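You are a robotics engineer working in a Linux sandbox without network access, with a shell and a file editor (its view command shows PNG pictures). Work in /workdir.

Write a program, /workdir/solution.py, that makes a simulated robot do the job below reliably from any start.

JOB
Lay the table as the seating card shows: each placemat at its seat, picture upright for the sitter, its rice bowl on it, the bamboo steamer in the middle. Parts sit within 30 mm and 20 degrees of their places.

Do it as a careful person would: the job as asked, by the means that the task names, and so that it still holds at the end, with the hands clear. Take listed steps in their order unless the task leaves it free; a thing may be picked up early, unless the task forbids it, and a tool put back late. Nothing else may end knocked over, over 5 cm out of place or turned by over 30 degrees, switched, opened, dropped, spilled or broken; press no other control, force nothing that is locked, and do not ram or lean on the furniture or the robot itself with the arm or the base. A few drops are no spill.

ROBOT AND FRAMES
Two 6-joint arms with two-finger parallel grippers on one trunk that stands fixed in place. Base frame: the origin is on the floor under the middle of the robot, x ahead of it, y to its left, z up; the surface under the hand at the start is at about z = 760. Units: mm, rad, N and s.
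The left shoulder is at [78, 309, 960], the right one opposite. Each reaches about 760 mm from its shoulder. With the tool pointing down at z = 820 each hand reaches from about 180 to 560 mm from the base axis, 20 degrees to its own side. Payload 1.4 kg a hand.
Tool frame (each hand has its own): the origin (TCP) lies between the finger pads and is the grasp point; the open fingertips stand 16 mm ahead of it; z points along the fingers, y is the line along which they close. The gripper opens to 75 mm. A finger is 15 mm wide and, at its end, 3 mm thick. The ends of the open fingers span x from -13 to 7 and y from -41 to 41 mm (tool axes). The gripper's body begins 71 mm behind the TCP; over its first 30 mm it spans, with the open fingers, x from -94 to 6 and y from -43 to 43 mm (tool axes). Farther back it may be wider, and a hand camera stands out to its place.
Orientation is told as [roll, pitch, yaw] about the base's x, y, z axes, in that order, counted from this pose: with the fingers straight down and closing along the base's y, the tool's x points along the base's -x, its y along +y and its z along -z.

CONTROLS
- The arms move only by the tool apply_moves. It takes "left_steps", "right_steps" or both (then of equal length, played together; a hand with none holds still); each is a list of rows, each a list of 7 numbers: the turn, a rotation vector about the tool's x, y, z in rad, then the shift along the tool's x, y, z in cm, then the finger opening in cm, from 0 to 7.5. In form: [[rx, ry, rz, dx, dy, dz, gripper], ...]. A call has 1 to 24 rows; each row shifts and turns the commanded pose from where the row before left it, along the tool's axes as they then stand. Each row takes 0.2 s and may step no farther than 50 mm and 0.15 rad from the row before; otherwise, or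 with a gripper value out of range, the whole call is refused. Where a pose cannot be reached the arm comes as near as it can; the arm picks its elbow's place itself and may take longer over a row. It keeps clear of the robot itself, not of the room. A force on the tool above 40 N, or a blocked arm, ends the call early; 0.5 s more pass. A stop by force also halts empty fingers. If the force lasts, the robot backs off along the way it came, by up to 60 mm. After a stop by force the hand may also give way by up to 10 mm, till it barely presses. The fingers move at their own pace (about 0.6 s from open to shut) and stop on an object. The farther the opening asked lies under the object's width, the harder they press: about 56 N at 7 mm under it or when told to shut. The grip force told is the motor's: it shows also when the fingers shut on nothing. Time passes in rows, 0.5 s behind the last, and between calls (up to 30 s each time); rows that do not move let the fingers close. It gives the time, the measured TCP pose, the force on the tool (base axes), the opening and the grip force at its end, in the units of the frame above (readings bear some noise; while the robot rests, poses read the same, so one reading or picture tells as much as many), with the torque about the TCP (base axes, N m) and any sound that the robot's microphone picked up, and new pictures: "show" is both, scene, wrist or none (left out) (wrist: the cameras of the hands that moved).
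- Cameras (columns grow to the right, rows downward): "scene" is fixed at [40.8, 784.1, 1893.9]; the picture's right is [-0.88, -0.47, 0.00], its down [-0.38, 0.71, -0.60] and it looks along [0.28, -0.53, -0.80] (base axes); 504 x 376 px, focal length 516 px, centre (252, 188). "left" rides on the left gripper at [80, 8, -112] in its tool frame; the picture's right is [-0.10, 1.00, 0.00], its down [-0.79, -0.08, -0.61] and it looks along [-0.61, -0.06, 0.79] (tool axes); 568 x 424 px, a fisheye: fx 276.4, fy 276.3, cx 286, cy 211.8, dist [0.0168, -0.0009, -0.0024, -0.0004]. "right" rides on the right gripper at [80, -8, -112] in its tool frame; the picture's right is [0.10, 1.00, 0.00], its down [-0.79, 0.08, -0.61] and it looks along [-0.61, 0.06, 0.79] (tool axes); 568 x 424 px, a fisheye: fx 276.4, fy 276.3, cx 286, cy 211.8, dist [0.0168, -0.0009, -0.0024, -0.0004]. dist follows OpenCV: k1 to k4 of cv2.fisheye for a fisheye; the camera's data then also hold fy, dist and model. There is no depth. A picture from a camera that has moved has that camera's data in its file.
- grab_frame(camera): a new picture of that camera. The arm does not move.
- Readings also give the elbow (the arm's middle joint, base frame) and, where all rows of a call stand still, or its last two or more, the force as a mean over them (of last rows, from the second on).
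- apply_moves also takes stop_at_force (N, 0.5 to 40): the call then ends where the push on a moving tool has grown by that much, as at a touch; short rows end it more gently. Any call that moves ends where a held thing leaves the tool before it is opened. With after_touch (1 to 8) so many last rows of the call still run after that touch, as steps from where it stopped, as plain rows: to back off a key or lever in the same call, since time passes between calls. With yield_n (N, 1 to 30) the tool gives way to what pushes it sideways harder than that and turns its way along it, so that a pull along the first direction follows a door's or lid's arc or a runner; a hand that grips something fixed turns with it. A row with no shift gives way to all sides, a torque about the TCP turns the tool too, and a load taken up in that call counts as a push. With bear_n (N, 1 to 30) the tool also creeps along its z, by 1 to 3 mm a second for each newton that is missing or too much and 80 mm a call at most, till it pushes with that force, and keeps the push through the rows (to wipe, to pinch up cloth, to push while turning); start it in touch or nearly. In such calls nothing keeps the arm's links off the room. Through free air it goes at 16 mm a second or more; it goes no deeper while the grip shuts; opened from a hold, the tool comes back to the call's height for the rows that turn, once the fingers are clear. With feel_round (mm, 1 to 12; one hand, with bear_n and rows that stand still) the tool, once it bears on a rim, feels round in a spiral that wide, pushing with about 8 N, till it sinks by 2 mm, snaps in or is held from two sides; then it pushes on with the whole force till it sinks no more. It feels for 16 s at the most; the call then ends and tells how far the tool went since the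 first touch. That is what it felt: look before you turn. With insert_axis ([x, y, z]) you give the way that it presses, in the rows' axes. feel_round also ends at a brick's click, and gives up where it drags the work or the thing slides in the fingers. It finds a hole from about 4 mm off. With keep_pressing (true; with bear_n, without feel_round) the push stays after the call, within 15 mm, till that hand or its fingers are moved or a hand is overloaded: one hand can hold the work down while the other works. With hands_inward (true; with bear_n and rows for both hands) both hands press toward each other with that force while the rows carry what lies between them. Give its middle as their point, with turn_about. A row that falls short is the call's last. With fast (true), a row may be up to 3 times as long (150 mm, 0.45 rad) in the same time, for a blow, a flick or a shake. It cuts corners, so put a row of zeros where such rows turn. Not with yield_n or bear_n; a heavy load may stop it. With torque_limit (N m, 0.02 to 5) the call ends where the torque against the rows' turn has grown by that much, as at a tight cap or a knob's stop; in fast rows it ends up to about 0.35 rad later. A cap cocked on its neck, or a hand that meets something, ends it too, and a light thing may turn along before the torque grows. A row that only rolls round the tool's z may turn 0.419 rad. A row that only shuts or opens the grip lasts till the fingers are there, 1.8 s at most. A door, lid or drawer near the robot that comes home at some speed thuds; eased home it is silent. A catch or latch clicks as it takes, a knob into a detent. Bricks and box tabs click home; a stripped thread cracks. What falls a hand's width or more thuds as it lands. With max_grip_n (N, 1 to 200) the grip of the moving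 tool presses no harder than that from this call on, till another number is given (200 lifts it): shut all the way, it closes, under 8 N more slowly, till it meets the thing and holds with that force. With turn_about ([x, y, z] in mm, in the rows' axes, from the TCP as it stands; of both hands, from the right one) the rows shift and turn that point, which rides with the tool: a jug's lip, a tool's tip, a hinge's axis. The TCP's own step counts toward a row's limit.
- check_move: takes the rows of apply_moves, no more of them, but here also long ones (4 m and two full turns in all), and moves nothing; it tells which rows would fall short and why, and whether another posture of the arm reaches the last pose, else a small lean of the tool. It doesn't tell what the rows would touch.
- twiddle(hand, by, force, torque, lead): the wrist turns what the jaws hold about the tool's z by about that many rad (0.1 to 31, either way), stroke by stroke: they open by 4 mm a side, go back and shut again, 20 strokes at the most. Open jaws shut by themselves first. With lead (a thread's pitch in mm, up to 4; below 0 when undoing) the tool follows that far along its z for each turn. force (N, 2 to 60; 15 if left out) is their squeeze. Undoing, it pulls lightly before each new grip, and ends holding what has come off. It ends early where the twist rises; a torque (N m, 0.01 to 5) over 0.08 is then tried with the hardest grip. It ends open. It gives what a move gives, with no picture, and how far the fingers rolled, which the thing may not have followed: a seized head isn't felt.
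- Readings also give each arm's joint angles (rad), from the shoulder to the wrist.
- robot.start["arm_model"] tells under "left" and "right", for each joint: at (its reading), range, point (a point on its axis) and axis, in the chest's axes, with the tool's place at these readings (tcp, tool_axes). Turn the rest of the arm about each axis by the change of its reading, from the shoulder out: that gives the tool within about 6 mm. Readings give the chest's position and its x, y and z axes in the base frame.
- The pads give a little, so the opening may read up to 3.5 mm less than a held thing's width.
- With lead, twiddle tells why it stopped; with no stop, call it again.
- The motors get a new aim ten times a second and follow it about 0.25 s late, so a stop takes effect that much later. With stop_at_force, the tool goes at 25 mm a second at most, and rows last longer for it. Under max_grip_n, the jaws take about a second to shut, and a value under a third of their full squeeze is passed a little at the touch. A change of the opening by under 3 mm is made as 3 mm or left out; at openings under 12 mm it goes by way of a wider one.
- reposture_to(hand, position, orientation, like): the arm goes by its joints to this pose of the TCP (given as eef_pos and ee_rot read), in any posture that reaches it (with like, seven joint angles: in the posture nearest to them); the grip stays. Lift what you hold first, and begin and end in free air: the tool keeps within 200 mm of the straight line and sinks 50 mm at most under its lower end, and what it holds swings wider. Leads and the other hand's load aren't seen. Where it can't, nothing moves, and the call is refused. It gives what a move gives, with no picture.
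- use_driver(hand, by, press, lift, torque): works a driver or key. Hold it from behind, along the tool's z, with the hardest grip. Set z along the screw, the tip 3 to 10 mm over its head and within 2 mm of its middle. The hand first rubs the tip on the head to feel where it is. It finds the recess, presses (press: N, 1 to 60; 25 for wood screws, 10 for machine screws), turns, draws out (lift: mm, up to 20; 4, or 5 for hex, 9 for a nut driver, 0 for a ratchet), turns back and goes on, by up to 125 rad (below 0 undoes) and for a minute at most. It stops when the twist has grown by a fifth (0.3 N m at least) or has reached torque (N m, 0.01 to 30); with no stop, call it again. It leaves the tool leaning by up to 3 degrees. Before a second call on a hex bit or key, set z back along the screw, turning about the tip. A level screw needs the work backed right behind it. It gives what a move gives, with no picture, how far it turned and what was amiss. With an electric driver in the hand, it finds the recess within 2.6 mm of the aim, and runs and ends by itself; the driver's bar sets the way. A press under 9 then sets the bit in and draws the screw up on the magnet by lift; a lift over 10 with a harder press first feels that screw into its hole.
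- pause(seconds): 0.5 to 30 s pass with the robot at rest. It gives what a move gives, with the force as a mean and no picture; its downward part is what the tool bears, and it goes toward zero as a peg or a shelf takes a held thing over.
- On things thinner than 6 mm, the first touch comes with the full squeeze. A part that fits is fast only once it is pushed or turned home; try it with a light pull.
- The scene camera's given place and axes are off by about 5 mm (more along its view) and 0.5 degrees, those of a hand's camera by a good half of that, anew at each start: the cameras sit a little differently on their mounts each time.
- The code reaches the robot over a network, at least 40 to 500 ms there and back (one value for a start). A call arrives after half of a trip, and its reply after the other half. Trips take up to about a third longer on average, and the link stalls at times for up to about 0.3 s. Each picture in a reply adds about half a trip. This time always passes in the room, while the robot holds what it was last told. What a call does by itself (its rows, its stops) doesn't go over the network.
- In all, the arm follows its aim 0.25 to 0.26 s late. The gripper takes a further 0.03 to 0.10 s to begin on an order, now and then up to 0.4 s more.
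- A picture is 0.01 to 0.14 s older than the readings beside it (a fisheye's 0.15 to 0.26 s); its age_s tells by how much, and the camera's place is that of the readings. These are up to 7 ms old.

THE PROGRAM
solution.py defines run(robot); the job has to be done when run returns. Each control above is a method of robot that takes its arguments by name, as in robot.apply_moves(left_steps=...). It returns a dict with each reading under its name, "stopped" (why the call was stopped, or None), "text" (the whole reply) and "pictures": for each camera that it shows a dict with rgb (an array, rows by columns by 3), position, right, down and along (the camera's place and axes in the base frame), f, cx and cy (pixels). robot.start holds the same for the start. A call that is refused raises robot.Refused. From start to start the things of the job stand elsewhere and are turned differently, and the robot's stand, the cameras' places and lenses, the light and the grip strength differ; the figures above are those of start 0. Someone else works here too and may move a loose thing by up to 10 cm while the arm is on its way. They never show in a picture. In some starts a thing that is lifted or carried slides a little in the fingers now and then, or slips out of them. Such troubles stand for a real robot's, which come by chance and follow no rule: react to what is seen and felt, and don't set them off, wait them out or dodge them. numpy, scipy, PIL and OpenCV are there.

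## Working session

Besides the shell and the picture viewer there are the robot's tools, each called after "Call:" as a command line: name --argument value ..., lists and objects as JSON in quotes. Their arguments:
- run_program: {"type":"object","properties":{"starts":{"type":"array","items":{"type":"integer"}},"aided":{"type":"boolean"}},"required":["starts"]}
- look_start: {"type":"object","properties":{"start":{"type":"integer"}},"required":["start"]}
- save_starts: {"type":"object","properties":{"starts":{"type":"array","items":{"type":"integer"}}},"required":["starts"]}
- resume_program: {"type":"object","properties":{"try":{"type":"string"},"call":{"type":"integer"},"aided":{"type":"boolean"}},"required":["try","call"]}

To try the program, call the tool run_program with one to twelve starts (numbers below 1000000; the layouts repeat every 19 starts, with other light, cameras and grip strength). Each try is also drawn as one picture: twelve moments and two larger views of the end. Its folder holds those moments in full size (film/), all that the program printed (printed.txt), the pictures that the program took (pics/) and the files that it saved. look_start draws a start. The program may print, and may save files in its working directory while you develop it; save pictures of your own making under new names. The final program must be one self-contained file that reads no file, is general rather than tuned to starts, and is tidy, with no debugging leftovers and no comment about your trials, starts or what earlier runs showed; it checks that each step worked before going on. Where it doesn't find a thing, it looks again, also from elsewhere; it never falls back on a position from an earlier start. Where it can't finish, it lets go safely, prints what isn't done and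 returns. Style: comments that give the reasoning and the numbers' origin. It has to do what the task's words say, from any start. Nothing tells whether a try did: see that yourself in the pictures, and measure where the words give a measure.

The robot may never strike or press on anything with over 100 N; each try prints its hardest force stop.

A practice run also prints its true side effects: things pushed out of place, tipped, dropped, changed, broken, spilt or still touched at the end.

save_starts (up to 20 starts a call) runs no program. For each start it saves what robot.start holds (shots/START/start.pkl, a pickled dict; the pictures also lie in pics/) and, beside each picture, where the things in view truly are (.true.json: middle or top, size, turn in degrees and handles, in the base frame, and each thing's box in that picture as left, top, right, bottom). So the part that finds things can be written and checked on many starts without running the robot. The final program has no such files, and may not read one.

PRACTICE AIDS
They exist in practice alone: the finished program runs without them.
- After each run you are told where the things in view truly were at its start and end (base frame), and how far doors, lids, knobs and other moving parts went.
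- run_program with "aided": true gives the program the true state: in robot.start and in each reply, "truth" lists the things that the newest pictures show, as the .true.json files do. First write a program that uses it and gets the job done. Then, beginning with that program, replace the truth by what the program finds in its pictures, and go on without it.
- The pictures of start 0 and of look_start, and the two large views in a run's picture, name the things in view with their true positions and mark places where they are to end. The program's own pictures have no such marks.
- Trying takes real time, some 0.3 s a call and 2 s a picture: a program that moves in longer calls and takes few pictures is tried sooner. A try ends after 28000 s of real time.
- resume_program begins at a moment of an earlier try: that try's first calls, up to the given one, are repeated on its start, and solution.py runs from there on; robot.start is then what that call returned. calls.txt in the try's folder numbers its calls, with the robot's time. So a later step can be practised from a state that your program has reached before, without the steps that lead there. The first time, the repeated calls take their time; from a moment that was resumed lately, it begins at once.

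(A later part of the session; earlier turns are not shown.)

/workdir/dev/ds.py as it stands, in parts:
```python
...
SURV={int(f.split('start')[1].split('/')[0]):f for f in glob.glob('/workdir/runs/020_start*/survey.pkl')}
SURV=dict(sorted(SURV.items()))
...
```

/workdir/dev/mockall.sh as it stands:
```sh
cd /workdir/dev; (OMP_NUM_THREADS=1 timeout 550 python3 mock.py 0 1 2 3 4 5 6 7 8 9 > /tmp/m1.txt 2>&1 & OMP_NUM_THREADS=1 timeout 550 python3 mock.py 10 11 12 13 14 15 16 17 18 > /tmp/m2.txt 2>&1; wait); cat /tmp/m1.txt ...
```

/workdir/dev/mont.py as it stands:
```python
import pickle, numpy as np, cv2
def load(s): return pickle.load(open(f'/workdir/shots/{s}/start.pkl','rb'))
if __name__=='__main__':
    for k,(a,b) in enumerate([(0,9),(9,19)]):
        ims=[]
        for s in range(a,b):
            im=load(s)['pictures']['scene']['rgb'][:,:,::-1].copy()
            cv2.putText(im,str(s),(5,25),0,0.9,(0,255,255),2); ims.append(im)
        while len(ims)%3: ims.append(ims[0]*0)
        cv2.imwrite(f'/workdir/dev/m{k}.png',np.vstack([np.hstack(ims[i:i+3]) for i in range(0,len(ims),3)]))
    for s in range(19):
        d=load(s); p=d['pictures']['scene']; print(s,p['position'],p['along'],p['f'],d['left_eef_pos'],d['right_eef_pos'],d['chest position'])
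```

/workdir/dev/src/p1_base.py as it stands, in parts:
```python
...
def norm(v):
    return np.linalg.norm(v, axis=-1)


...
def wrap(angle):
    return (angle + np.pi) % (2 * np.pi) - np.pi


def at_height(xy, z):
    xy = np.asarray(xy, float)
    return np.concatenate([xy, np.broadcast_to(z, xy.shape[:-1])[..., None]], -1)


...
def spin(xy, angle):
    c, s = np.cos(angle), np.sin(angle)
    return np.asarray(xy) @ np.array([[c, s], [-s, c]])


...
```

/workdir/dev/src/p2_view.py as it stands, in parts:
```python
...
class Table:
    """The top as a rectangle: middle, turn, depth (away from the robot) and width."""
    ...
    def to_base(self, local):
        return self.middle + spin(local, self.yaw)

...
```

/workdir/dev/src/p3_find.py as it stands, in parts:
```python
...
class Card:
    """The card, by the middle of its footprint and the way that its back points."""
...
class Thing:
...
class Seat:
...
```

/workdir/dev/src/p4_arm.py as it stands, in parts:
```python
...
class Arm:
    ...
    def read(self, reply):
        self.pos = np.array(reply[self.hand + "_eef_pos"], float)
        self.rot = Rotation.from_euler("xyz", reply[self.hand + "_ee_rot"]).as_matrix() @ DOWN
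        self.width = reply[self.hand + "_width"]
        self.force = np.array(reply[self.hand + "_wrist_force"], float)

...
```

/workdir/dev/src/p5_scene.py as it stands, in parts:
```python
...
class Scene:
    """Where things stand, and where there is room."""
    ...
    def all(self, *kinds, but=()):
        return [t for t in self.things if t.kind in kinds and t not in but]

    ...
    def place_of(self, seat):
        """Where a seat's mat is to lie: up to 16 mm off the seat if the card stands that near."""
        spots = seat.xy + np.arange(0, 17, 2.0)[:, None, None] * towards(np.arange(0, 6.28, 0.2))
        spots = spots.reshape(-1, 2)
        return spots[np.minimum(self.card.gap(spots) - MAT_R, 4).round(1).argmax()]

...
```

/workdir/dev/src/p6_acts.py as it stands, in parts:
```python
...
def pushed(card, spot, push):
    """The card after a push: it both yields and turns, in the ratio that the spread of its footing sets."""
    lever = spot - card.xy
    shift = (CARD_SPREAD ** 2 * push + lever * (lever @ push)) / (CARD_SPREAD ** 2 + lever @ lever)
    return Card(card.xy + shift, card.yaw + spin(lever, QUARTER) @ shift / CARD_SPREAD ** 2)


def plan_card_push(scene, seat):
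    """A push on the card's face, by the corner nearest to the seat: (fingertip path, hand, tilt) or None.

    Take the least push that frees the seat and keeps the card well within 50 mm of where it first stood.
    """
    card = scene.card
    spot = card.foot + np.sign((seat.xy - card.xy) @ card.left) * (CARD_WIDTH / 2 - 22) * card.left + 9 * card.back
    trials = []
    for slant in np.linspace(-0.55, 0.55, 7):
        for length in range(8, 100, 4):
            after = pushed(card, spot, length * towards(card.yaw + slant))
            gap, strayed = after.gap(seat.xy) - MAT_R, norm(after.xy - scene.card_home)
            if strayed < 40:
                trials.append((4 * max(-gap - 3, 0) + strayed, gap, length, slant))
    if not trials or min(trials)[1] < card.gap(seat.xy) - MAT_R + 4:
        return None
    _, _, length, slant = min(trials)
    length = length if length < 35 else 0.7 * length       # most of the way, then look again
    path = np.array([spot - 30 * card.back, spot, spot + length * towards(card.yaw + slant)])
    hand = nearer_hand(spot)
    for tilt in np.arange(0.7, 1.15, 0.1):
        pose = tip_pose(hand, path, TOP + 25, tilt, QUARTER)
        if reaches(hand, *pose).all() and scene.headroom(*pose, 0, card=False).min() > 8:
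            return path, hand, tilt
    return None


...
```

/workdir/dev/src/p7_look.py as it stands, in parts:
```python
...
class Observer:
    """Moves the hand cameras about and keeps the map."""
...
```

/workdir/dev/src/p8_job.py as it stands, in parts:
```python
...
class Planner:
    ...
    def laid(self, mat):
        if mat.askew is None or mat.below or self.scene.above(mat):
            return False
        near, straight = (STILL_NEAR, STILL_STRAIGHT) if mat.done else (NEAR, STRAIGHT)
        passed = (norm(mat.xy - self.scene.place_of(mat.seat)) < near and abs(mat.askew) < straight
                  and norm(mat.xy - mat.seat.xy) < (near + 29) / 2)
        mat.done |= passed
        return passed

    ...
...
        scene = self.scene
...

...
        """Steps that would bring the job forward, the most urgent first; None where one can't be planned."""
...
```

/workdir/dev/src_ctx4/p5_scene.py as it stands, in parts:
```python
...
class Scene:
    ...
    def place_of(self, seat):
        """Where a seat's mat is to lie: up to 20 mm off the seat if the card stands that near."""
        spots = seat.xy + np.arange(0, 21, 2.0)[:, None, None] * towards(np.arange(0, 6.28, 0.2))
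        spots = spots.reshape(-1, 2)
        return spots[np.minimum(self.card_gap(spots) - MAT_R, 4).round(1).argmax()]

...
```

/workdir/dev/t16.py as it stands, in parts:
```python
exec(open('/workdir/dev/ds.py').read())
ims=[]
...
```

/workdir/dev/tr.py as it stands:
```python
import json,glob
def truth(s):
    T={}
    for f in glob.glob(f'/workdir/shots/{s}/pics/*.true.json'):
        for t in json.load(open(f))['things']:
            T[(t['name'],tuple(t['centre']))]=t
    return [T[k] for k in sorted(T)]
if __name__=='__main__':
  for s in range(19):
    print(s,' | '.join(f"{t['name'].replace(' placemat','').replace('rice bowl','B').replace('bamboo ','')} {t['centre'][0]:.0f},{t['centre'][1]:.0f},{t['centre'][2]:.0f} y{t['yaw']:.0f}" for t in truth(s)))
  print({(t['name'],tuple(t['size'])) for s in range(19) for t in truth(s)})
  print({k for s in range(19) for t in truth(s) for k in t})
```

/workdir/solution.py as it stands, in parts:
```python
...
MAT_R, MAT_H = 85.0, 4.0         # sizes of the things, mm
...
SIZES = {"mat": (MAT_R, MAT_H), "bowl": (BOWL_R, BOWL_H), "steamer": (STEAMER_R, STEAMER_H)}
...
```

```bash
        cost = [[np.sqrt(norm(bowl.xy - xy)) + (1e4 * norm(np.median(bowl.tints, 0) - seat.tint) ** 2 if bowl.tints else 0)
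                 for bowl in bowls] for seat, xy in zip(scene.seats, spots)]
        places = sorted(((bowls[j], spots[i]) for i, j in zip(*linear_sum_assignment(cost))), key=lambda p: -p[1][0])
        # The plan draws the steamer a little off the table's own middle: keep near to both.
        places += [(steamer, 0.7 * scene.middle + 0.3 * scene.table.middle) for steamer in scene.all("steamer")]
        return [(thing, xy) for thing, xy in places if not self.stands_at(thing, xy)]

    def not_done(self):
        scene = self.scene
        left = [f"{scene.missing(kind)} {kind} not found" for kind in SIZES if scene.missing(kind)]
        left += [f"no mat lies rightly at the seat at {seat.xy.round()}" for seat in self.open_seats()]
        return left + [f"no {thing.kind} stands at {xy.round()}" for thing, xy in self.open_places()]

    def steps(self, mats_first=True):
        """Steps that would bring the job forward, the most urgent first; None where one can't be planned."""
        scene = self.scene
        if self.open_seats() and mats_first:
            yield from self.mat_steps()
            return
        places = self.open_places()
        for thing, xy in places:
            if scene.room(xy, thing.radius, scene.tall([thing])) > -8 and (thing.kind == "bowl" or len(places) == 1):
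                yield self.bring(thing, xy)
        for thing, xy in places:
            for other in scene.tall([thing]):
                if scene.room(xy, thing.radius, [other]) < 25 and other in dict(places):
                    yield self.park(other)
        for thing, xy in places:
            if scene.room(xy, thing.radius, scene.tall([thing])) > -8:
                yield self.bring(thing, xy)

    def mat_steps(self):
        scene = self.scene
        seats, mats = self.open_seats(), [mat for mat in scene.all("mat") if not self.laid(mat)]
        for thing in scene.tall():
            on_mat = any(norm(thing.xy - mat.xy) < MAT_R + thing.radius - 25 for mat in mats)
            if on_mat or not thing.done and scene.lane_gap(thing.xy, thing.radius, seats) < -5:
                yield self.park(thing)
        for seat in seats:
            if scene.card.gap(seat.xy) - MAT_R < -10 and self.card_pushes:
                yield self.ease_card(seat)
        tops = [mat for mat in mats if mat.seat and not scene.above(mat)]
        free = sorted((mat for mat in tops if not mat.below and mat.askew is not None), key=lambda mat: -mat.seat.xy[0])
        routes = [(mat, *scene.route(mat, scene.place_of(mat.seat))) for mat in free]
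        # A mat that has made way for another stays put till that has passed, unless nothing else can be done.
        for waiting in (False, True):
            ready = [route for route in routes if (route[0].waits_for in mats) == waiting]
            for mat, path, blockers in ready:
                if not blockers:
                    yield self.deliver(mat, path)
            for mat in tops:
                if mat.below and not waiting:
                    yield self.peel(mat)
            shoves = []
            for mat, path, blockers in ready:
                for other in blockers:
                    if other.kind == "mat":
                        shoves.append((*self.clear_spot(other, path), other, mat))
                    else:
                        yield self.park(other, path)
            for _, spot, other, mat in sorted(shoves, key=lambda shove: shove[0]):
                yield self.shove(other, spot, mat)
        # Nothing could be planned: make room beside the mats, or move a stack into the open.
        for mat in tops:
            for other in sorted(scene.tall(), key=lambda thing: norm(thing.xy - mat.xy))[:2]:
                if scene.room(mat.xy, MAT_R, [other]) < 90:
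                    yield self.park(other, mat.xy[None], 100)
            if len(mat.below) == 1:
                others = np.array([other.xy for other in scene.in_the_way(mat)])
                yield self.shove(mat, self.clear_spot(mat, others, 60)[1], None)

    # ------------------------------------------------------------ steps with mats

    def slide_step(self, label, mat, fingers, hand, tilt, rolls, end):
        level, depth = (1.5, 18) if mat.below else (1, 14)
        above = raised(hand, tip_pose(hand, fingers[0], TOP + MAT_H, tilt, rolls[0]), 85)
        step = Step(label, mat, hand, above, lambda arm, _: drag(arm, fingers, tilt, rolls, level, depth), end)
        step.info = f"press {fingers[0] - mat.xy} rho {norm(fingers[0] - mat.xy):.0f} move {fingers[-1] - fingers[0]} tilt {tilt:.2f} rolls {rolls[[0, -1]]}"
        return step

    def drag_step(self, label, mat, path, askew=0.0):
        how = plan_drag(self.scene, path, askew)
        if how is None:
            return None
        count, turned, *slide = how
        step = self.slide_step(label, mat, *slide, path[count - 1])
        step.turned = turned
        return step

    def deliver(self, mat, path):
        """Drag a free mat to its seat, turning it on the way; by a detour if the way is too short for that."""
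        scene, cells, askew = self.scene, self.scene.cells, mat.askew
        step = self.drag_step("drag a mat to its seat", mat, path, askew)
        if step and abs(askew - step.turned) < 0.8 * STRAIGHT + norm(step.end - path[-1]) / 200:
            return step
        cost = (np.abs(norm(cells - mat.xy) - min(20 + 150 * abs(askew), 150))
                + 0.3 * (scene.ways_from(mat)[0] + norm(cells - path[-1]))
                + 4 * np.maximum(25 - scene.room(cells, MAT_R, scene.in_the_way(mat)), 0)
                + 0.3 * np.maximum(shoulder_distances(cells).min(0) - 480, 0))
        for _ in range(4):
            way, blockers = scene.route(mat, cells[cost.argmin()])
            detour = None if blockers else self.drag_step("turn a mat", mat, way, askew)
            if detour and detour.turned * np.sign(askew) > min(0.45 * abs(askew), 0.35):
                return detour
            cost[norm(cells - way[-1]) < 45] = np.inf
        return step if len(path) > 3 else None

    def peel(self, mat):
        """Pull the top mat off the ones below. It may brush other mats on the way, but nothing else."""
        scene = self.scene
        options = []
        for overhang, fingers, path in peeling_strokes(mat):
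            hard = scene.room(path, MAT_R, scene.tall())
            room = scene.room(path[1:], MAT_R, scene.in_the_way(mat)).min()
            short = max(2 * MAT_R + 18 - min(norm(path[-1] - lower.xy) for lower in mat.below), 0)
            if hard.min() > min(hard[0] - 2, 5) and room > -30:
                options.append((short + 3 * len(path) + 0.3 * norm(path[-1] - mat.seat.xy) - 4 * min(overhang, 40)
                                - 2 * min(room, 25) - 4 * min(room, 0), fingers, path[-1]))
        for _, fingers, end in sorted(options, key=lambda option: option[0]):
            how = plan_slide(scene, fingers)
            if how:
                return self.slide_step("peel a mat off", mat, fingers, *how[1:], end)
        return None

    def clear_spot(self, mat, avoid, gap=15):
        """The cost of moving a mat clear of some points, and where to: not far, and not away from its own seat."""
        scene, cells = self.scene, self.scene.cells
        room = np.minimum(scene.room(cells, MAT_R, scene.in_the_way(mat)),
                          norm(cells[:, None] - avoid).min(1) - 2 * MAT_R - gap + 10)
        home = mat.seat.xy if mat.seat else scene.middle
        cost = (scene.ways_from(mat)[0] + 0.7 * (norm(cells - home) - norm(mat.xy - home)) + 100 * mat.done
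                + 20 * np.maximum(15 - room, 0) + 3 * np.maximum(shoulder_distances(cells).min(0) - 520, 0))
        return cost.min(), cells[cost.argmin()]

    def shove(self, mat, spot, blocked):
        """Drag a mat aside, with what lies under it."""
        way, blockers = self.scene.route(mat, spot)
        if blockers or len(way) < 4 or self.scene.above(mat):
            return None
        step = self.drag_step("drag a mat aside", mat, way, 0.0 if mat.below else mat.askew or 0.0)
        if step:
            step.makes_way_for = blocked
        return step

    def ease_card(self, seat):
        how = plan_card_push(self.scene, seat)
        if how is None:
            return None
        path, hand, tilt = how
        poses = list(zip(*tip_pose(hand, path, TOP + 25, tilt, QUARTER)))
        return Step("ease the card off a seat", None, hand, raised(hand, poses[0], 70),
                    lambda arm, _: push_card(arm, *poses), pushed(self.scene.card, path[1], path[2] - path[1]))

    # ------------------------------------------------------------ steps with bowls and the steamer

    def carry_step(self, label, thing, goal):
        """Carry low round the other things if there is a way, else over them."""
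        scene = self.scene
        path, blockers = scene.route(thing, goal)
        floors = [MAT_H * (scene.room(xy, 25, scene.all("mat")) < 0) for xy in (thing.xy, goal)]
        low = [] if blockers else [(resample(path, 25), 22)]
        for way, rise in low + [(resample(np.array([thing.xy, goal]), 25), 90)]:
            how = plan_carry(scene, thing, way, rise)
            if how:
                hand, side, swings, leans = how
                above = clear_of_rim(hand, rim_pose(hand, thing.kind, way[0], floors[0], side, swings[0], leans[0]))
                fading = np.linspace(1, 0, len(way))[:, None]
                return Step(label, thing, hand, above, lambda arm, offset: carry(
                    arm, thing, way + fading * offset, rise, floors, side, swings, leans), goal)
        return None

    def bring(self, thing, goal):
        scene, cells = self.scene, self.scene.cells
        step = self.carry_step(f"set a {thing.kind} in its place", thing, goal - thing.miss * (norm(goal - thing.xy) < 45))
        if step:
            return step
        # Out of one arm's reach: hand it over by way of a spot that both arms reach.
        room = scene.room(cells, thing.radius, scene.tall([thing]))
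        spot = cells[(shoulder_distances(cells).max(0) + 20 * np.maximum(35 - room, 0)).argmin()]
        return self.carry_step(f"hand a {thing.kind} over", thing, spot) if norm(spot - thing.xy) > 60 else None

    def park(self, thing, avoid=None, gap=15):
        """Set a tall thing down off the lanes of the mats; shift its new neighbours first if need be."""
        scene, cells = self.scene, self.scene.cells
        room = np.minimum(scene.room(cells, 0, scene.all("mat")), scene.lane_gap(cells, 0))
        if avoid is not None:
            room = np.minimum(room, norm(cells[:, None] - avoid).min(1) - MAT_R - gap + 10)
        far = shoulder_distances(cells).min(0)
        good = (room > BOWL_R + 8) & (far > 200) & (far < 560)
        layouts = parking_layouts(thing, cells[good], room[good], np.maximum(far[good] - 430, 0), [], scene.tall([thing]), 2)
        for _, moves in layouts[:4]:
            for other, spot in moves:
                if scene.room(spot, other.radius, scene.tall([other])) > 6:
                    step = self.carry_step(f"park a {other.kind}", other, spot)
                    if step:
                        return step
        return None


# ---------------------------------------------------------------- the job

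MOST_STEPS = 80                  # a table takes about 35


class Job:
    """Look, take the most urgent step, look at what it did, and so on till a look at everything finds nothing amiss."""

    def __init__(self, robot):
        self.eyes = Observer(robot)
        self.scene = self.planner = None
        self.searches = 6            # that may still be made in vain
        self.wary = True             # after a step was called off, the next goes by the fresh look

    def unsure(self):
        """Whether a tall thing is unaccounted for, or a bowl's colour once that matters."""
        untinted = any(not bowl.tints for bowl in self.scene.all("bowl")) and not self.planner.open_seats()
        return self.scene.missing("bowl") or self.scene.missing("steamer") or untinted

    def search(self, enough):
        if self.searches and not enough():
            DBG("SEARCH", self.planner.not_done())
            self.eyes.search(enough)
            self.searches -= not enough()

    def planned(self, mats_first=True):
        """The most urgent step, planned on a fresh sight of its thing; None only after a fresh sight of all."""
        for _ in range(30):
            self.search(lambda: not self.unsure())
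            step = next(filter(None, self.planner.steps(mats_first)), None)
            stale = [thing for thing in ([step.thing] if step else self.scene.things) if thing and not thing.fresh]
            if not stale:
                break
            hand = min(self.eyes.busy, default="left")
            self.eyes.inspect(min(stale, key=lambda t: norm(t.xy - self.eyes.arms[hand].pos[:2])), step and step.hand)
        return step

    def next_step(self):
        step = self.planned()
        if step is None and self.planner.not_done():
            self.search(lambda: not self.planner.not_done() or any(self.planner.steps()))
            step = self.planned() or self.planned(mats_first=False)
        return step

    def recover(self, arm):
        """After a move that was cut short: set down what is held, and rise."""
        for _ in range(3):
            try:
                if arm.holding and arm.width > 1.2:
                    arm.shift(min(TOP + 46 - arm.pos[2], 0) * UP, 3)
                if arm.holding:
                    let_go(arm, 48)
                arm.move(raised(arm.hand, arm.aim, max(TOP + 110 - arm.pos[2], 10)), 15)
                return
            except Hindered:
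                arm.width = 0

    def perform(self, step):
        thing, arm = step.thing, self.eyes.arms[step.hand]
        offset = self.eyes.last_look(step.hand, step.above, thing)
        if offset is None and self.wary:
            print(f"Did not {step.label}: something is not where it was seen")
            self.wary = False
            self.eyes.look(thing.xy if thing else step.above[0][:2], step.hand)
            if thing:
                thing.fresh = False
            return
        self.wary = True
        end = step.end
        try:
            step.act(arm, np.zeros(2) if offset is None else offset)
        except Hindered as reason:
            print(f"Could not {step.label}: {reason}")
            if thing:
                end = thing.xy if norm(arm.pos[:2] - thing.xy) < 100 else arm.pos[:2]
            self.recover(arm)
        for other in self.scene.things:
            other.fresh, other.doubt = False, other.doubt + 2
        if thing:
            self.check(step, end)
        else:
            found = self.eyes.follow_card(step.end)
            self.planner.card_pushes = (self.planner.card_pushes - 1) * found

    def check(self, step, end):
        """See where a step has left its thing, and learn from that for the next try."""
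        thing = step.thing
        start, below = thing.xy, [(lower, lower.xy) for lower in thing.below]
        thing.xy, thing.doubt, thing.askew, thing.done, thing.waits_for = end, 30.0, None, False, step.makes_way_for
        self.eyes.look(0.8 * end + 0.2 * start if norm(end - start) < 250 else end, step.hand)
        if step.label.startswith("set"):
            thing.miss = (thing.xy - step.end) * (norm(thing.xy - step.end) < 28)
        if step.label.startswith("peel") and thing.below:
            self.eyes.inspect(thing, step.hand)
            # If the lower mat came along, the press lay too far in; if nothing moved, it missed the rim.
            if any(norm(lower.xy - xy) > 8 + 0.4 * norm(thing.xy - start) for lower, xy in below):
                thing.bite = min(thing.bite + 3.5, 10)
            else:
                thing.bite = max(thing.bite - 3, -12) if norm(thing.xy - start) < 8 else 0.0

    def work(self):
        self.eyes.survey()
        self.scene = self.eyes.scene
        self.planner = Planner(self.scene)
        for _ in range(MOST_STEPS):
            try:
                step = self.next_step()
                if step is None:
                    return
                self.perform(step)
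            except Hindered as reason:
                print(f"A move through the air was cut short: {reason}")
                for hand in self.eyes.busy:
                    self.recover(self.eyes.arms[hand])


def run(robot):
    job = Job(robot)
    try:
        job.work()
        job.eyes.rest(job.eyes.busy)
    except (Hindered, robot.Refused) as reason:
        print(f"Stopped early: {reason}")
        for arm in job.eyes.arms.values():
            job.recover(arm)
    left = job.planner.not_done() if job.planner else ["nothing has been laid"]
    print("Not done: " + "; ".join(left) if left else "The table is laid.")
E
```

```text
(no output)
```

```bash
cd /workdir/dev && wc -l src/*.py && df -h /workdir | tail -1 && du -sh ../runs && ls ../runs/025_start0/ ../runs/025_start0/pics | head -20
cat > logtail.py <<'E'


import pickle, time, traceback
np.set_printoptions(precision=0, suppress=True, linewidth=250)
LOG = []; OUT = open('dbg.txt', 'w')
def DBG(*a): print(*a, file=OUT, flush=True)
NAMES = {(-245, 0): 'cat', (-11, 497): 'rabbit', (-11, -497): 'dog', (142, 277): 'pink', (142, -277): 'brown'}
YAWS = dict(cat=-87, rabbit=-177, dog=3, pink=93, brown=93)
class Spy:
    def __init__(s, robot): s.r = robot; s.start = robot.start; s.Refused = robot.Refused; s.truth = None; s.t = 0; s.n = 0; s.known = {}
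    def apply_moves(s, **k):
        r = s.r.apply_moves(**k); s.t = r['time']; s.n += 1; return r
    def grab_frame(s, camera):
        r = s.r.grab_frame(camera=camera); s.truth = r.get('truth'); s.last = r; s.n += 1; return r
def seat_name(sc, seat):
    l = spin(seat.xy - sc.table.middle, -sc.table.yaw); return NAMES[min(NAMES, key=lambda k: norm(np.array(k) - l))]
def name(sc, t):
    if t is None: return 'card'
    return (seat_name(sc, t.seat) if t.seat else t.kind) + f"{t.xy}".replace('.', '') + (f"a{np.degrees(t.askew):.0f}" if t.askew is not None else '') + (f"/{len(t.below)}" if t.below else '')
_picture = Observer.picture
def picture(self, hand, pose):
    v = _picture(self, hand, pose); a = self.arms[hand]
    p = dict(self.robot.last['pictures'][hand]); p['rgb'] = cv2.imencode('.jpg', p['rgb'], [cv2.IMWRITE_JPEG_QUALITY, 60])[1]
    LOG.append(dict(tag=traceback.extract_stack()[-2].name, hand=hand, pic=p, truth=self.robot.truth, pos=a.pos, rot=a.rot, bias=a.bias, t=self.robot.t, call=self.robot.n,
                    table=self.scene and self.scene.table.values, card=self.scene and (self.scene.card.xy, self.scene.card.yaw), seats=self.scene and [(s.xy, s.picture, s.tint) for s in self.scene.seats] if len(LOG) < 12 else None))
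    return v
Observer.picture = picture
_look = Observer.look_from
def look_from(self, hand, pose):
    sc = self.scene; before = {t: (t.xy, t.askew) for t in sc.things}
    _look(self, hand, pose)
    out = ['-' + name(sc, t) for t in before if t not in sc.things] + ['+' + name(sc, t) for t in sc.things if t not in before]
    out += [name(sc, t) + f"d{t.xy - before[t][0]}".replace('.', '') for t in sc.things if t in before and (norm(t.xy - before[t][0]) > 8 or (t.askew is None) != (before[t][1] is None))]
    err = []
    for x in self.robot.truth or []:
        kind = x['name'].split()[-1].replace('placemat', 'mat')
        if kind not in SIZES: continue
        xy = np.array(x['centre'][:2]); c = sc.all(kind)
        named = [t for t in c if t.seat and seat_name(sc, t.seat) == x['name'].split()[0]]
        t = min(named or [t for t in c if not t.seat] or [None], key=lambda t: t and norm(t.xy - xy))
        da = 0 if t is None or t.askew is None else np.degrees(wrap(np.radians(YAWS[x['name'].split()[0]] - 3.3 - x['yaw']) + sc.table.yaw - t.askew))
        if t is None or norm(t.xy - xy) > 13 + t.doubt or abs(da) > 5 or x['tilt'] > 8: err.append(f"{x['name'][:6]}{xy}z{x['centre'][2]:.0f}t{x['tilt']:.0f} map {t and name(sc, t)} da{da:.0f}")
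    DBG(f"  look#{len(LOG) - 1} {hand[0]}", *out, *(['ERR'] + err if err else []))
Observer.look_from = look_from
_perform = Job.perform
def perform(self, step):
    sc = self.scene
    if not hasattr(self, 'n'): self.n = 0; DBG('MAP', *[name(sc, t) for t in sc.things], 'bias', *[np.r_[a.bias[:3], np.degrees(a.bias[3:])] for a in self.eyes.arms.values()])
    DBG(f"STEP {self.n} c{self.eyes.robot.n} t{self.eyes.robot.t:.0f}", step.label, step.hand[0], name(sc, step.thing), "to", step.end if step.thing else (step.end.xy, np.degrees(step.end.yaw)), f"turn {np.degrees(step.turned):.0f}" if step.turned else '', getattr(step, "info", ""))
    self.n += 1
    _perform(self, step)
Job.perform = perform
_init = Job.__init__
def init(self, robot):
    global JOB; JOB = self; _init(self, Spy(robot))
Job.__init__ = init
_run = run
def run(robot):
    try: _run(robot)
    except Exception:
        DBG(traceback.format_exc()); print(traceback.format_exc()[-600:])
    pickle.dump(LOG, open('log.pkl', 'wb'))
    sc = JOB.scene
    if sc:
        DBG('END', *[name(sc, t) for t in sc.things])
        DBG('GOALS', {seat_name(sc, s): s.xy.round().tolist() for s in sc.seats}, 'middle', sc.middle, 'table', sc.table.middle, np.degrees(sc.table.yaw), 'card', sc.card_home, sc.card.xy)
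        print('steps', getattr(JOB, 'n', 0), 'time', round(JOB.eyes.robot.t), 'looks', len(LOG), 'cpu', round(time.process_time()))
E
cat > mock.py <<'E'
import sys
exec(open('/workdir/dev/ds.py').read())
from mont import load
from tr import truth
import time
TABLES=pickle.load(open('tables.pkl','rb'))
PLAN = {"cat": (0, 245, -87, "white"), "rabbit": (-497, 11, -177, "green"), "dog": (497, 11, 3, "blue"), "pink": (-277, -142, 93, "white"), "brown": (277, -142, 93, "white")}
TINT=dict(white=np.array([.34,.33,.33]),green=np.array([.26,.45,.28]),blue=np.array([.2,.3,.5]))
CARDS={0:dict(centre=[824,-24],yaw=-85),3:dict(centre=[769,-125],yaw=-89)}
if os.path.exists('cards.pkl'): CARDS=pickle.load(open('cards.pkl','rb'))
else:
  for s_,f in SURV.items():
    for e in pickle.load(open(f,'rb')):
        for t in e['truth'] or []:
            if 'card' in t['name']: CARDS[s_]=t
  pickle.dump(CARDS,open('cards.pkl','wb'))
def make(s):
    table=Table(TABLES[s]); seats=[]
    for n,(u,v,y,c) in PLAN.items():
        x=Seat(table.to_base(np.array([-v,-u],float)),n); x.heading=np.radians(y+87)+table.yaw; x.tint=TINT[c]; seats.append(x)
    T=truth(s); c=next((t for t in T if 'card' in t['name']),CARDS.get(s,dict(centre=list(table.to_base(np.array([240.,0]))),yaw=-87)))
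    sc=Scene(table,Card(c['centre'][:2],np.radians(c['yaw']+90)),seats,table.to_base(np.array([-27.,0])))
    for t in T:
        xy=np.array(t['centre'][:2],float); kind=t['name'].split()[-1].replace('placemat','mat')
        if kind not in SIZES: continue
        th=Thing(kind,xy,NS(eye=at_height(xy,1000.)),1); sc.things.append(th); th.z=t['centre'][2]
        if kind=='mat': th.seat=next(x for x in seats if x.picture==t['name'].split()[0]); th.askew=wrap(th.seat.heading-np.radians(t['yaw']+90))
    bowls=sorted(sc.all('bowl'),key=lambda b:-b.xy[1])
    for b in bowls: b.tints=[TINT['white']]
    max(bowls[:3],key=lambda b:b.xy[1]-b.xy[0]).tints=[TINT['green']]; bowls[3].tints=[TINT['blue']]
    return Planner(sc)
def relate(sc):
    for m in sc.all('mat'): m.below=[o for o in sc.all('mat') if o.z<m.z and norm(o.xy-m.xy)<166]
    for m in sc.all('mat'):
        if not m.below: m.z=762
def draw(sc,label):
    im=np.full((200,330,3),230,np.uint8); P=lambda xy:(int(165-xy[1]/4),int(240-xy[0]/4))
    cv2.polylines(im,[np.array([P(sc.table.to_base(np.array(c)*sc.table.size/2)) for c in ((1,1),(1,-1),(-1,-1),(-1,1))])],True,(0,0,200))
    cv2.line(im,P(sc.card.foot+170*sc.card.left),P(sc.card.foot-170*sc.card.left),(0,0,0),2)
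    for s in sc.seats: cv2.circle(im,P(s.xy),21,(170,170,170))
    for t in sorted(sc.things,key=lambda t:t.z):
        cv2.circle(im,P(t.xy),int(t.radius/4),dict(mat=(200,200,120),bowl=(255,255,255),steamer=(80,160,200))[t.kind],-1); cv2.circle(im,P(t.xy),int(t.radius/4),(0,0,0))
        if t.kind=='mat': cv2.putText(im,t.seat.picture[:2],P(t.xy),0,.4,(0,0,0))
    cv2.putText(im,label,(2,12),0,.38,(0,0,0)); return im
def sim(s,verbose=False,seed=0):
    rng=np.random.default_rng(seed); pl=make(s); sc=pl.scene; log=[]; ims=[]; t0=time.time()
    cap={}; G=globals()
    G['drag']=lambda arm,path,tilt,roll,level,depth: cap.update(k='drag')
    G['carry']=lambda *a: cap.update(k='carry',rise=a[3])
    G['push_card']=lambda *a: cap.update(k='card')
    for n in range(80):
        relate(sc); step=next(filter(None,pl.steps()),None)
        if not step: break
        ims.append(draw(sc,f"{n} {step.label[:30]} {step.hand[0]}"))
        step.act(None,np.zeros(2)); t=step.thing
        log.append({'drag':'d','carry':'C' if cap.get('rise',0)>50 else 'c','card':'K'}[cap['k']] if 'peel' not in step.label else 'p')
        if 'aside' in step.label: log[-1]='S'
        if 'turn a' in step.label: log[-1]='T'
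        if 'park' in step.label: log[-1]={'c':'k','C':'H'}[log[-1]]
        if verbose: print(n,step.label,step.hand,t and (t.seat.picture if t.seat else t.kind),t and t.xy,t and step.end,t and t.seat and round(np.degrees(t.askew)),getattr(step,'info',''))
        if cap['k']=='drag':
            tu=step.turned; d=(step.end-t.xy)*(1+.04*rng.normal())+rng.normal(0,3+12*abs(tu),2)
            if 'peel' in step.label: d*=rng.uniform(.5,1.05); tu=rng.normal(0,.3)
            elif t.below:
                for o in t.below: o.xy=o.xy+d
            t.xy=t.xy+d; t.askew=wrap(t.askew-rng.normal(0,.0003*norm(d))-tu*(1+.2*rng.normal()))
        elif cap['k']=='carry': t.xy=step.end+rng.normal(0,4,2)
        else: sc.card=step.end; pl.card_pushes-=1
        if t: t.done=False; t.waits_for=step.makes_way_for
    ims.append(draw(sc,'end'))
    print(s,len(log),''.join(log),pl.not_done() or 'ok','cardgap',[round(float(sc.card.gap(x.xy)-85)) for x in sc.seats[3:]],'%.0fs'%(time.time()-t0),flush=True)
    if verbose:
        ims=ims[:30]
        while len(ims)%5: ims.append(ims[0]*0)
        cv2.imwrite('a.png',np.vstack([np.hstack(ims[i:i+5]) for i in range(0,len(ims),5)]))
if __name__=='__main__':
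    if sys.argv[1]=='v': sim(int(sys.argv[2]),True,int(sys.argv[3]) if len(sys.argv)>3 else 0)
    else:
        for s in sys.argv[1:]: sim(int(s))
E
sh mockall.sh
```

```text
   61 src/p1_base.py
  188 src/p2_view.py
  309 src/p3_find.py
  154 src/p4_arm.py
  190 src/p5_scene.py
  304 src/p6_acts.py
  156 src/p7_look.py
  375 src/p8_job.py
 1737 total
/dev/vda        252G  2.2G   79G   3% /
669M	../runs
../runs/025_start0/:
calls.txt
film
film.png
log.pkl
pics
printed.txt
solution.py

../runs/025_start0/pics:
000_left.json
000_left.png
000_right.json
000_right.png
000_scene.json
000_scene.png
003_left.json
003_left.png
006_left.json
006_left.png
0 26 kkkpppddppTddddTddddcccccc ok cardgap [65, 8] 2s
1 27 kkkKKpppddppdddddTdddcccccc ok cardgap [-17, 126] 2s
2 29 kkkpppddppTdddkkkSdddddcccccc ok cardgap [-3, 60] 2s
3 27 kkkKKpppddppdddddTdddcccccc ok cardgap [120, -3] 2s
4 28 kkkKKpppddppddkkkdddddCccccc ok cardgap [-23, 133] 2s
5 31 kkkKKpppddppdTddkkkSdddddcccccc ok cardgap [68, -22] 3s
6 27 kkkpppddppddTdkddddddcccccc ok cardgap [28, 28] 2s
7 28 HkkpppddppddkkkkSdddddCccccc ok cardgap [28, 28] 2s
8 28 kkkKKpppddppdddkddddddcccccc ok cardgap [85, -3] 2s
9 26 kkkpppdpppddddkSddddcccccc ok cardgap [28, 28] 2s
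10 28 kkkpppddppTdddkkkkddddCccccc ok cardgap [52, -1] 2s
11 23 kkkpppddppddkSdddcccccc ok cardgap [28, 28] 2s
12 25 kkkKKpppddppddSddddcccccc ok cardgap [-11, 77] 2s
13 27 kkkpppddppTdddkkdddTdCccccc ok cardgap [28, 28] 2s
14 27 kkkpppddppTddkkddddTdccCccc ok cardgap [28, 28] 3s
15 28 kkkKKpppdppdddSddTddddcccccc ok cardgap [67, -17] 4s
16 27 kkkKKpppddppddddTTdddcccccc ok cardgap [121, -3] 2s
17 27 kkkpppddppkkdddddddTdcccccc ok cardgap [28, 28] 2s
18 28 HkkKpppddppddTdkddddddcccccc ok cardgap [98, -3] 2s
```

```bash
cd /workdir/dev && cat > t37.py <<'E'
exec(open('mock.py').read().split("if __name__")[0])
for s in (1,4,5,12,15,16):
    pl=make(s); sc=pl.scene; c=sc.card
    seat=min(sc.seats,key=lambda x:c.gap(x.xy))
    print(s,'card local',spin(c.xy-sc.table.middle,-sc.table.yaw),np.degrees(c.yaw-sc.table.yaw).round(),'seat in card frame',spin(seat.xy-c.xy,-c.yaw),'gap',c.gap(seat.xy)-85)
    for i in range(3):
        h=plan_card_push(sc,seat)
        if not h: break
        p=h[0]; sc.card=pushed(sc.card,p[1],p[2]-p[1]); print('   push',p[2]-p[1],'strayed',norm(sc.card.xy-sc.card_home).round(),'turn',np.degrees(sc.card.yaw-c.yaw).round(),'gap',(sc.card.gap(seat.xy)-85).round())
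E
python3 t37.py; for s in 4 8 12 16; do echo == $s; grep -A2 "ease the card" ../runs/025_start$s/printed.txt | cut -c1-120 | head -9; python3 - <<E
import pickle
L=pickle.load(open('/workdir/runs/025_start$s/log.pkl','rb')); last=None
for e in L:
    for t in e['truth'] or []:
        if 'card' in t['name'] and (t['centre'],t['yaw'])!=last: last=(t['centre'],t['yaw']); print(round(e['t']),last,t.get('size'))
E
done
```

```text
1 card local [231.7  91.9] 10.0 seat in card frame [-55.1 198.2] gap -56.79959168698727
4 card local [194.  103.2] -1.0 seat in card frame [-54.7 172.9] gap -82.06830248364037
   push [46.6  9.5] strayed 28.0 turn -7.0 gap -43.0
   push [19.9 -2.2] strayed 40.0 turn -10.0 gap -23.0
5 card local [187.3 -70.4] -6.0 seat in card frame [ -22.6 -210.3] gap -44.73716091188345
12 card local [199.1  66.9] 0.0 seat in card frame [-55.5 210.6] gap -44.44049042638795
15 card local [198.5 -67.6] -6.0 seat in card frame [ -35.1 -214. ] gap -40.97684281187887
16 card local [214.2 -88.8] 4.0 seat in card frame [ -85.8 -182.4] gap -58.18664294216635
== 4
STEP ease the card off a seat left card to [744.8 250.1] 
  card push short by [-5.5  3.  -9.1]
  card push short by [ 3.5 -1.9  8.6]
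STEP ease the card off a seat left card to [758.  252.8] 
  card push short by [-4.9  3.7 -8.5]
  card push short by [ 1.3 -1.4  3.4]
STEP ease the card off a seat left card to [770.6 253.1] 
  card push short by [-0.6  0.9 -8.6]
  card push short by [-1.5  0.1 -6. ]
6 ([751.0, 93.0, 874.0], -89.0) [340.0, 124.0, 227.0]
134 ([771.0, 93.0, 874.0], -95.0) [340.0, 124.0, 227.0]
150 ([778.0, 93.0, 874.0], -97.0) [340.0, 124.0, 227.0]
168 ([783.0, 93.0, 874.0], -98.0) [340.0, 124.0, 227.0]
201 ([784.0, 93.0, 874.0], -98.0) [340.0, 124.0, 227.0]
676 ([784.0, 93.0, 874.0], -99.0) [340.0, 124.0, 227.0]
692 ([785.0, 92.0, 874.0], -99.0) [340.0, 124.0, 227.0]
834 ([786.0, 92.0, 874.0], -99.0) [340.0, 124.0, 227.0]
== 8
STEP ease the card off a seat right card to [ 744.  -172.7] 
  card push short by [ 0.8 -2.3 -4. ]
  card push short by [ 0.8 -1.3 -2.3]
STEP ease the card off a seat right card to [ 745.9 -172.7] 
  card push short by [-1.  -1.1 -2.7]
  card push short by [-0.9 -0.3 -1.9]
STEP ease the card off a seat right card to [ 753.2 -167.9] 
  card push short by [-3.7  1.  -6. ]
  card push short by [-0.2 -0.2 -0.6]
10 ([756.0, -18.0, 874.0], -85.0) [340.0, 124.0, 227.0]
137 ([758.0, -18.0, 874.0], -84.0) [340.0, 124.0, 227.0]
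156 ([760.0, -18.0, 874.0], -83.0) [340.0, 124.0, 227.0]
176 ([764.0, -17.0, 874.0], -82.0) [340.0, 124.0, 227.0]
195 ([766.0, -16.0, 874.0], -82.0) [340.0, 124.0, 227.0]
== 12
STEP ease the card off a seat left card to [697.3 163.3] 
  card push short by [ -4.8   3.6 -12.5]
  card push short by [ 1.9 -2.5  5.8]
STEP ease the card off a seat left card to [719. 158.] 
  card push short by [ -3.9   2.3 -10.2]
  card push short by [-1.6  0.7 -3.1]
STEP ease the card off a seat left card to [719.9 161.1] 
  card push short by [-1.   1.7 -1.1]
  card push short by [0.1 0.2 0.8]
7 ([713.0, 16.0, 874.0], -86.0) [340.0, 124.0, 227.0]
144 ([737.0, 14.0, 874.0], -93.0) [340.0, 124.0, 227.0]
162 ([750.0, 12.0, 874.0], -96.0) [340.0, 124.0, 227.0]
178 ([751.0, 12.0, 874.0], -96.0) [340.0, 124.0, 227.0]
928 ([752.0, 12.0, 874.0], -96.0) [340.0, 124.0, 227.0]
== 16
STEP ease the card off a seat right card to [ 742.1 -236.8] 
  card push short by [ -2.9   0.5 -10.8]
  card push short by [-2.9 -1.7 -4.9]
STEP ease the card off a seat right card to [ 757.6 -235.2] 
  card push short by [-2.9 -0.9 -7.8]
  card push short by [ 1.3 -0.8  2.5]
7 ([732.0, -81.0, 874.0], -82.0) [340.0, 124.0, 227.0]
112 ([758.0, -74.0, 874.0], -76.0) [340.0, 124.0, 227.0]
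128 ([768.0, -70.0, 874.0], -73.0) [340.0, 124.0, 227.0]
522 ([770.0, -70.0, 874.0], -73.0) [340.0, 124.0, 227.0]
```

```bash
cd /workdir/dev && python3 - <<'E'
def sub(f,a,b,n=1):
    s=open(f).read(); assert s.count(a)>=1,(f,a); open(f,'w').write(s.replace(a,b) if n==0 else s.replace(a,b,n))
sub('src/p6_acts.py','if strayed < 40:','if strayed < 41:')
sub('src/p5_scene.py','up to 16 mm off','up to 20 mm off')
sub('src/p5_scene.py','np.arange(0, 17, 2.0)','np.arange(0, 21, 2.0)')
sub('src/p5_scene.py','- MAT_R, 4).round(1)','- MAT_R, 3).round(1)')
sub('src/p8_job.py','''        passed = (norm(mat.xy - self.scene.place_of(mat.seat)) < near and abs(mat.askew) < straight
                  and norm(mat.xy - mat.seat.xy) < (near + 29) / 2)
''','''        place = self.scene.place_of(mat.seat)
        passed = (norm(mat.xy - place) < near and abs(mat.askew) < straight
                  and norm(mat.xy - mat.seat.xy) < near + 0.6 * norm(place - mat.seat.xy))
''')
E
sh build.sh logtail.py; cd ..; python3 -c "import ast;ast.parse(open('solution.py').read())"
```

```text
(no output)
```

Call:
run_program --starts '[0,4]' --aided true

```text
start 0: the program ran to its end; ended at 1154 s after 609 calls; force stops 0; side effects: none; picture: runs/028_start0/film.png
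truly, at the start (base frame, mm): cat placemat middle [504.0, -119.0, 762.0], turned -24.0 degrees; rice bowl middle [340.0, 219.0, 789.0], turned 6.0 degrees; rabbit placemat middle [545.0, 67.0, 766.0], turned -154.0 degrees; rice bowl middle [321.0, 381.0, 789.0], turned 170.0 degrees; pink bear placemat middle [553.0, 69.0, 762.0], turned 91.0 degrees; rice bowl middle [559.0, 307.0, 789.0], turned 80.0 degrees; brown bear placemat middle [491.0, -38.0, 770.0], turned -162.0 degrees; rice bowl middle [360.0, -523.0, 789.0], turned -78.0 degrees; dog placemat middle [524.0, -104.0, 766.0], turned 51.0 degrees; rice bowl middle [326.0, -239.0, 789.0], turned -92.0 degrees; bamboo steamer middle [590.0, -387.0, 786.0], turned 72.0 degrees
truly, at the end (base frame, mm): cat placemat middle [319.0, -14.0, 762.0], turned -90.0 degrees; rice bowl middle [323.0, -5.0, 793.0], turned -20.0 degrees; rabbit placemat middle [532.0, 487.0, 762.0], turned -177.0 degrees; rice bowl middle [530.0, 488.0, 793.0], turned -178.0 degrees; pink bear placemat middle [703.0, 276.0, 762.0], turned 88.0 degrees; rice bowl middle [695.0, 281.0, 793.0], turned 156.0 degrees; brown bear placemat middle [728.0, -270.0, 762.0], turned 98.0 degrees; rice bowl middle [724.0, -276.0, 793.0], turned -92.0 degrees; dog placemat middle [587.0, -510.0, 762.0], turned 2.0 degrees; rice bowl middle [587.0, -516.0, 793.0], turned -36.0 degrees; bamboo steamer middle [549.0, -15.0, 786.0], turned 29.0 degrees
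Did not park a bowl: something is not where it was seen
The table is laid.
steps 35 time 1154 looks 102 cpu 120

start 4: the program ran to its end; ended at 1368 s after 811 calls; force stops 0; side effects: none; picture: runs/028_start4/film.png
truly, at the start (base frame, mm): cat placemat middle [502.0, -114.0, 762.0], turned -27.0 degrees; rice bowl middle [295.0, 177.0, 789.0], turned 64.0 degrees; rabbit placemat middle [554.0, 69.0, 766.0], turned -157.0 degrees; rice bowl middle [317.0, 403.0, 789.0], turned -98.0 degrees; pink bear placemat middle [563.0, 70.0, 762.0], turned 88.0 degrees; rice bowl middle [505.0, 273.0, 789.0], turned 176.0 degrees; brown bear placemat middle [493.0, -33.0, 770.0], turned -165.0 degrees; rice bowl middle [352.0, -477.0, 789.0], turned -166.0 degrees; dog placemat middle [523.0, -101.0, 766.0], turned 48.0 degrees; rice bowl middle [321.0, -243.0, 789.0], turned -91.0 degrees; bamboo steamer middle [576.0, -343.0, 786.0], turned 172.0 degrees
truly, at the end (base frame, mm): cat placemat middle [332.0, -28.0, 762.0], turned -90.0 degrees; rice bowl middle [327.0, -30.0, 793.0], turned 28.0 degrees; rabbit placemat middle [535.0, 479.0, 762.0], turned 175.0 degrees; rice bowl middle [532.0, 472.0, 793.0], turned -126.0 degrees; pink bear placemat middle [683.0, 278.0, 762.0], turned 94.0 degrees; rice bowl middle [683.0, 278.0, 793.0], turned 78.0 degrees; brown bear placemat middle [733.0, -271.0, 762.0], turned 95.0 degrees; rice bowl middle [736.0, -274.0, 793.0], turned 160.0 degrees; dog placemat middle [592.0, -511.0, 762.0], turned 6.0 degrees; rice bowl middle [587.0, -507.0, 793.0], turned -20.0 degrees; bamboo steamer middle [550.0, -16.0, 786.0], turned 117.0 degrees
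Did not drag a mat to its seat: something is not where it was seen
Could not set a steamer in its place: left arm: out of reach
Could not set a steamer in its place: left arm: out of reach
The table is laid.
steps 48 time 1368 looks 133 cpu 146
```

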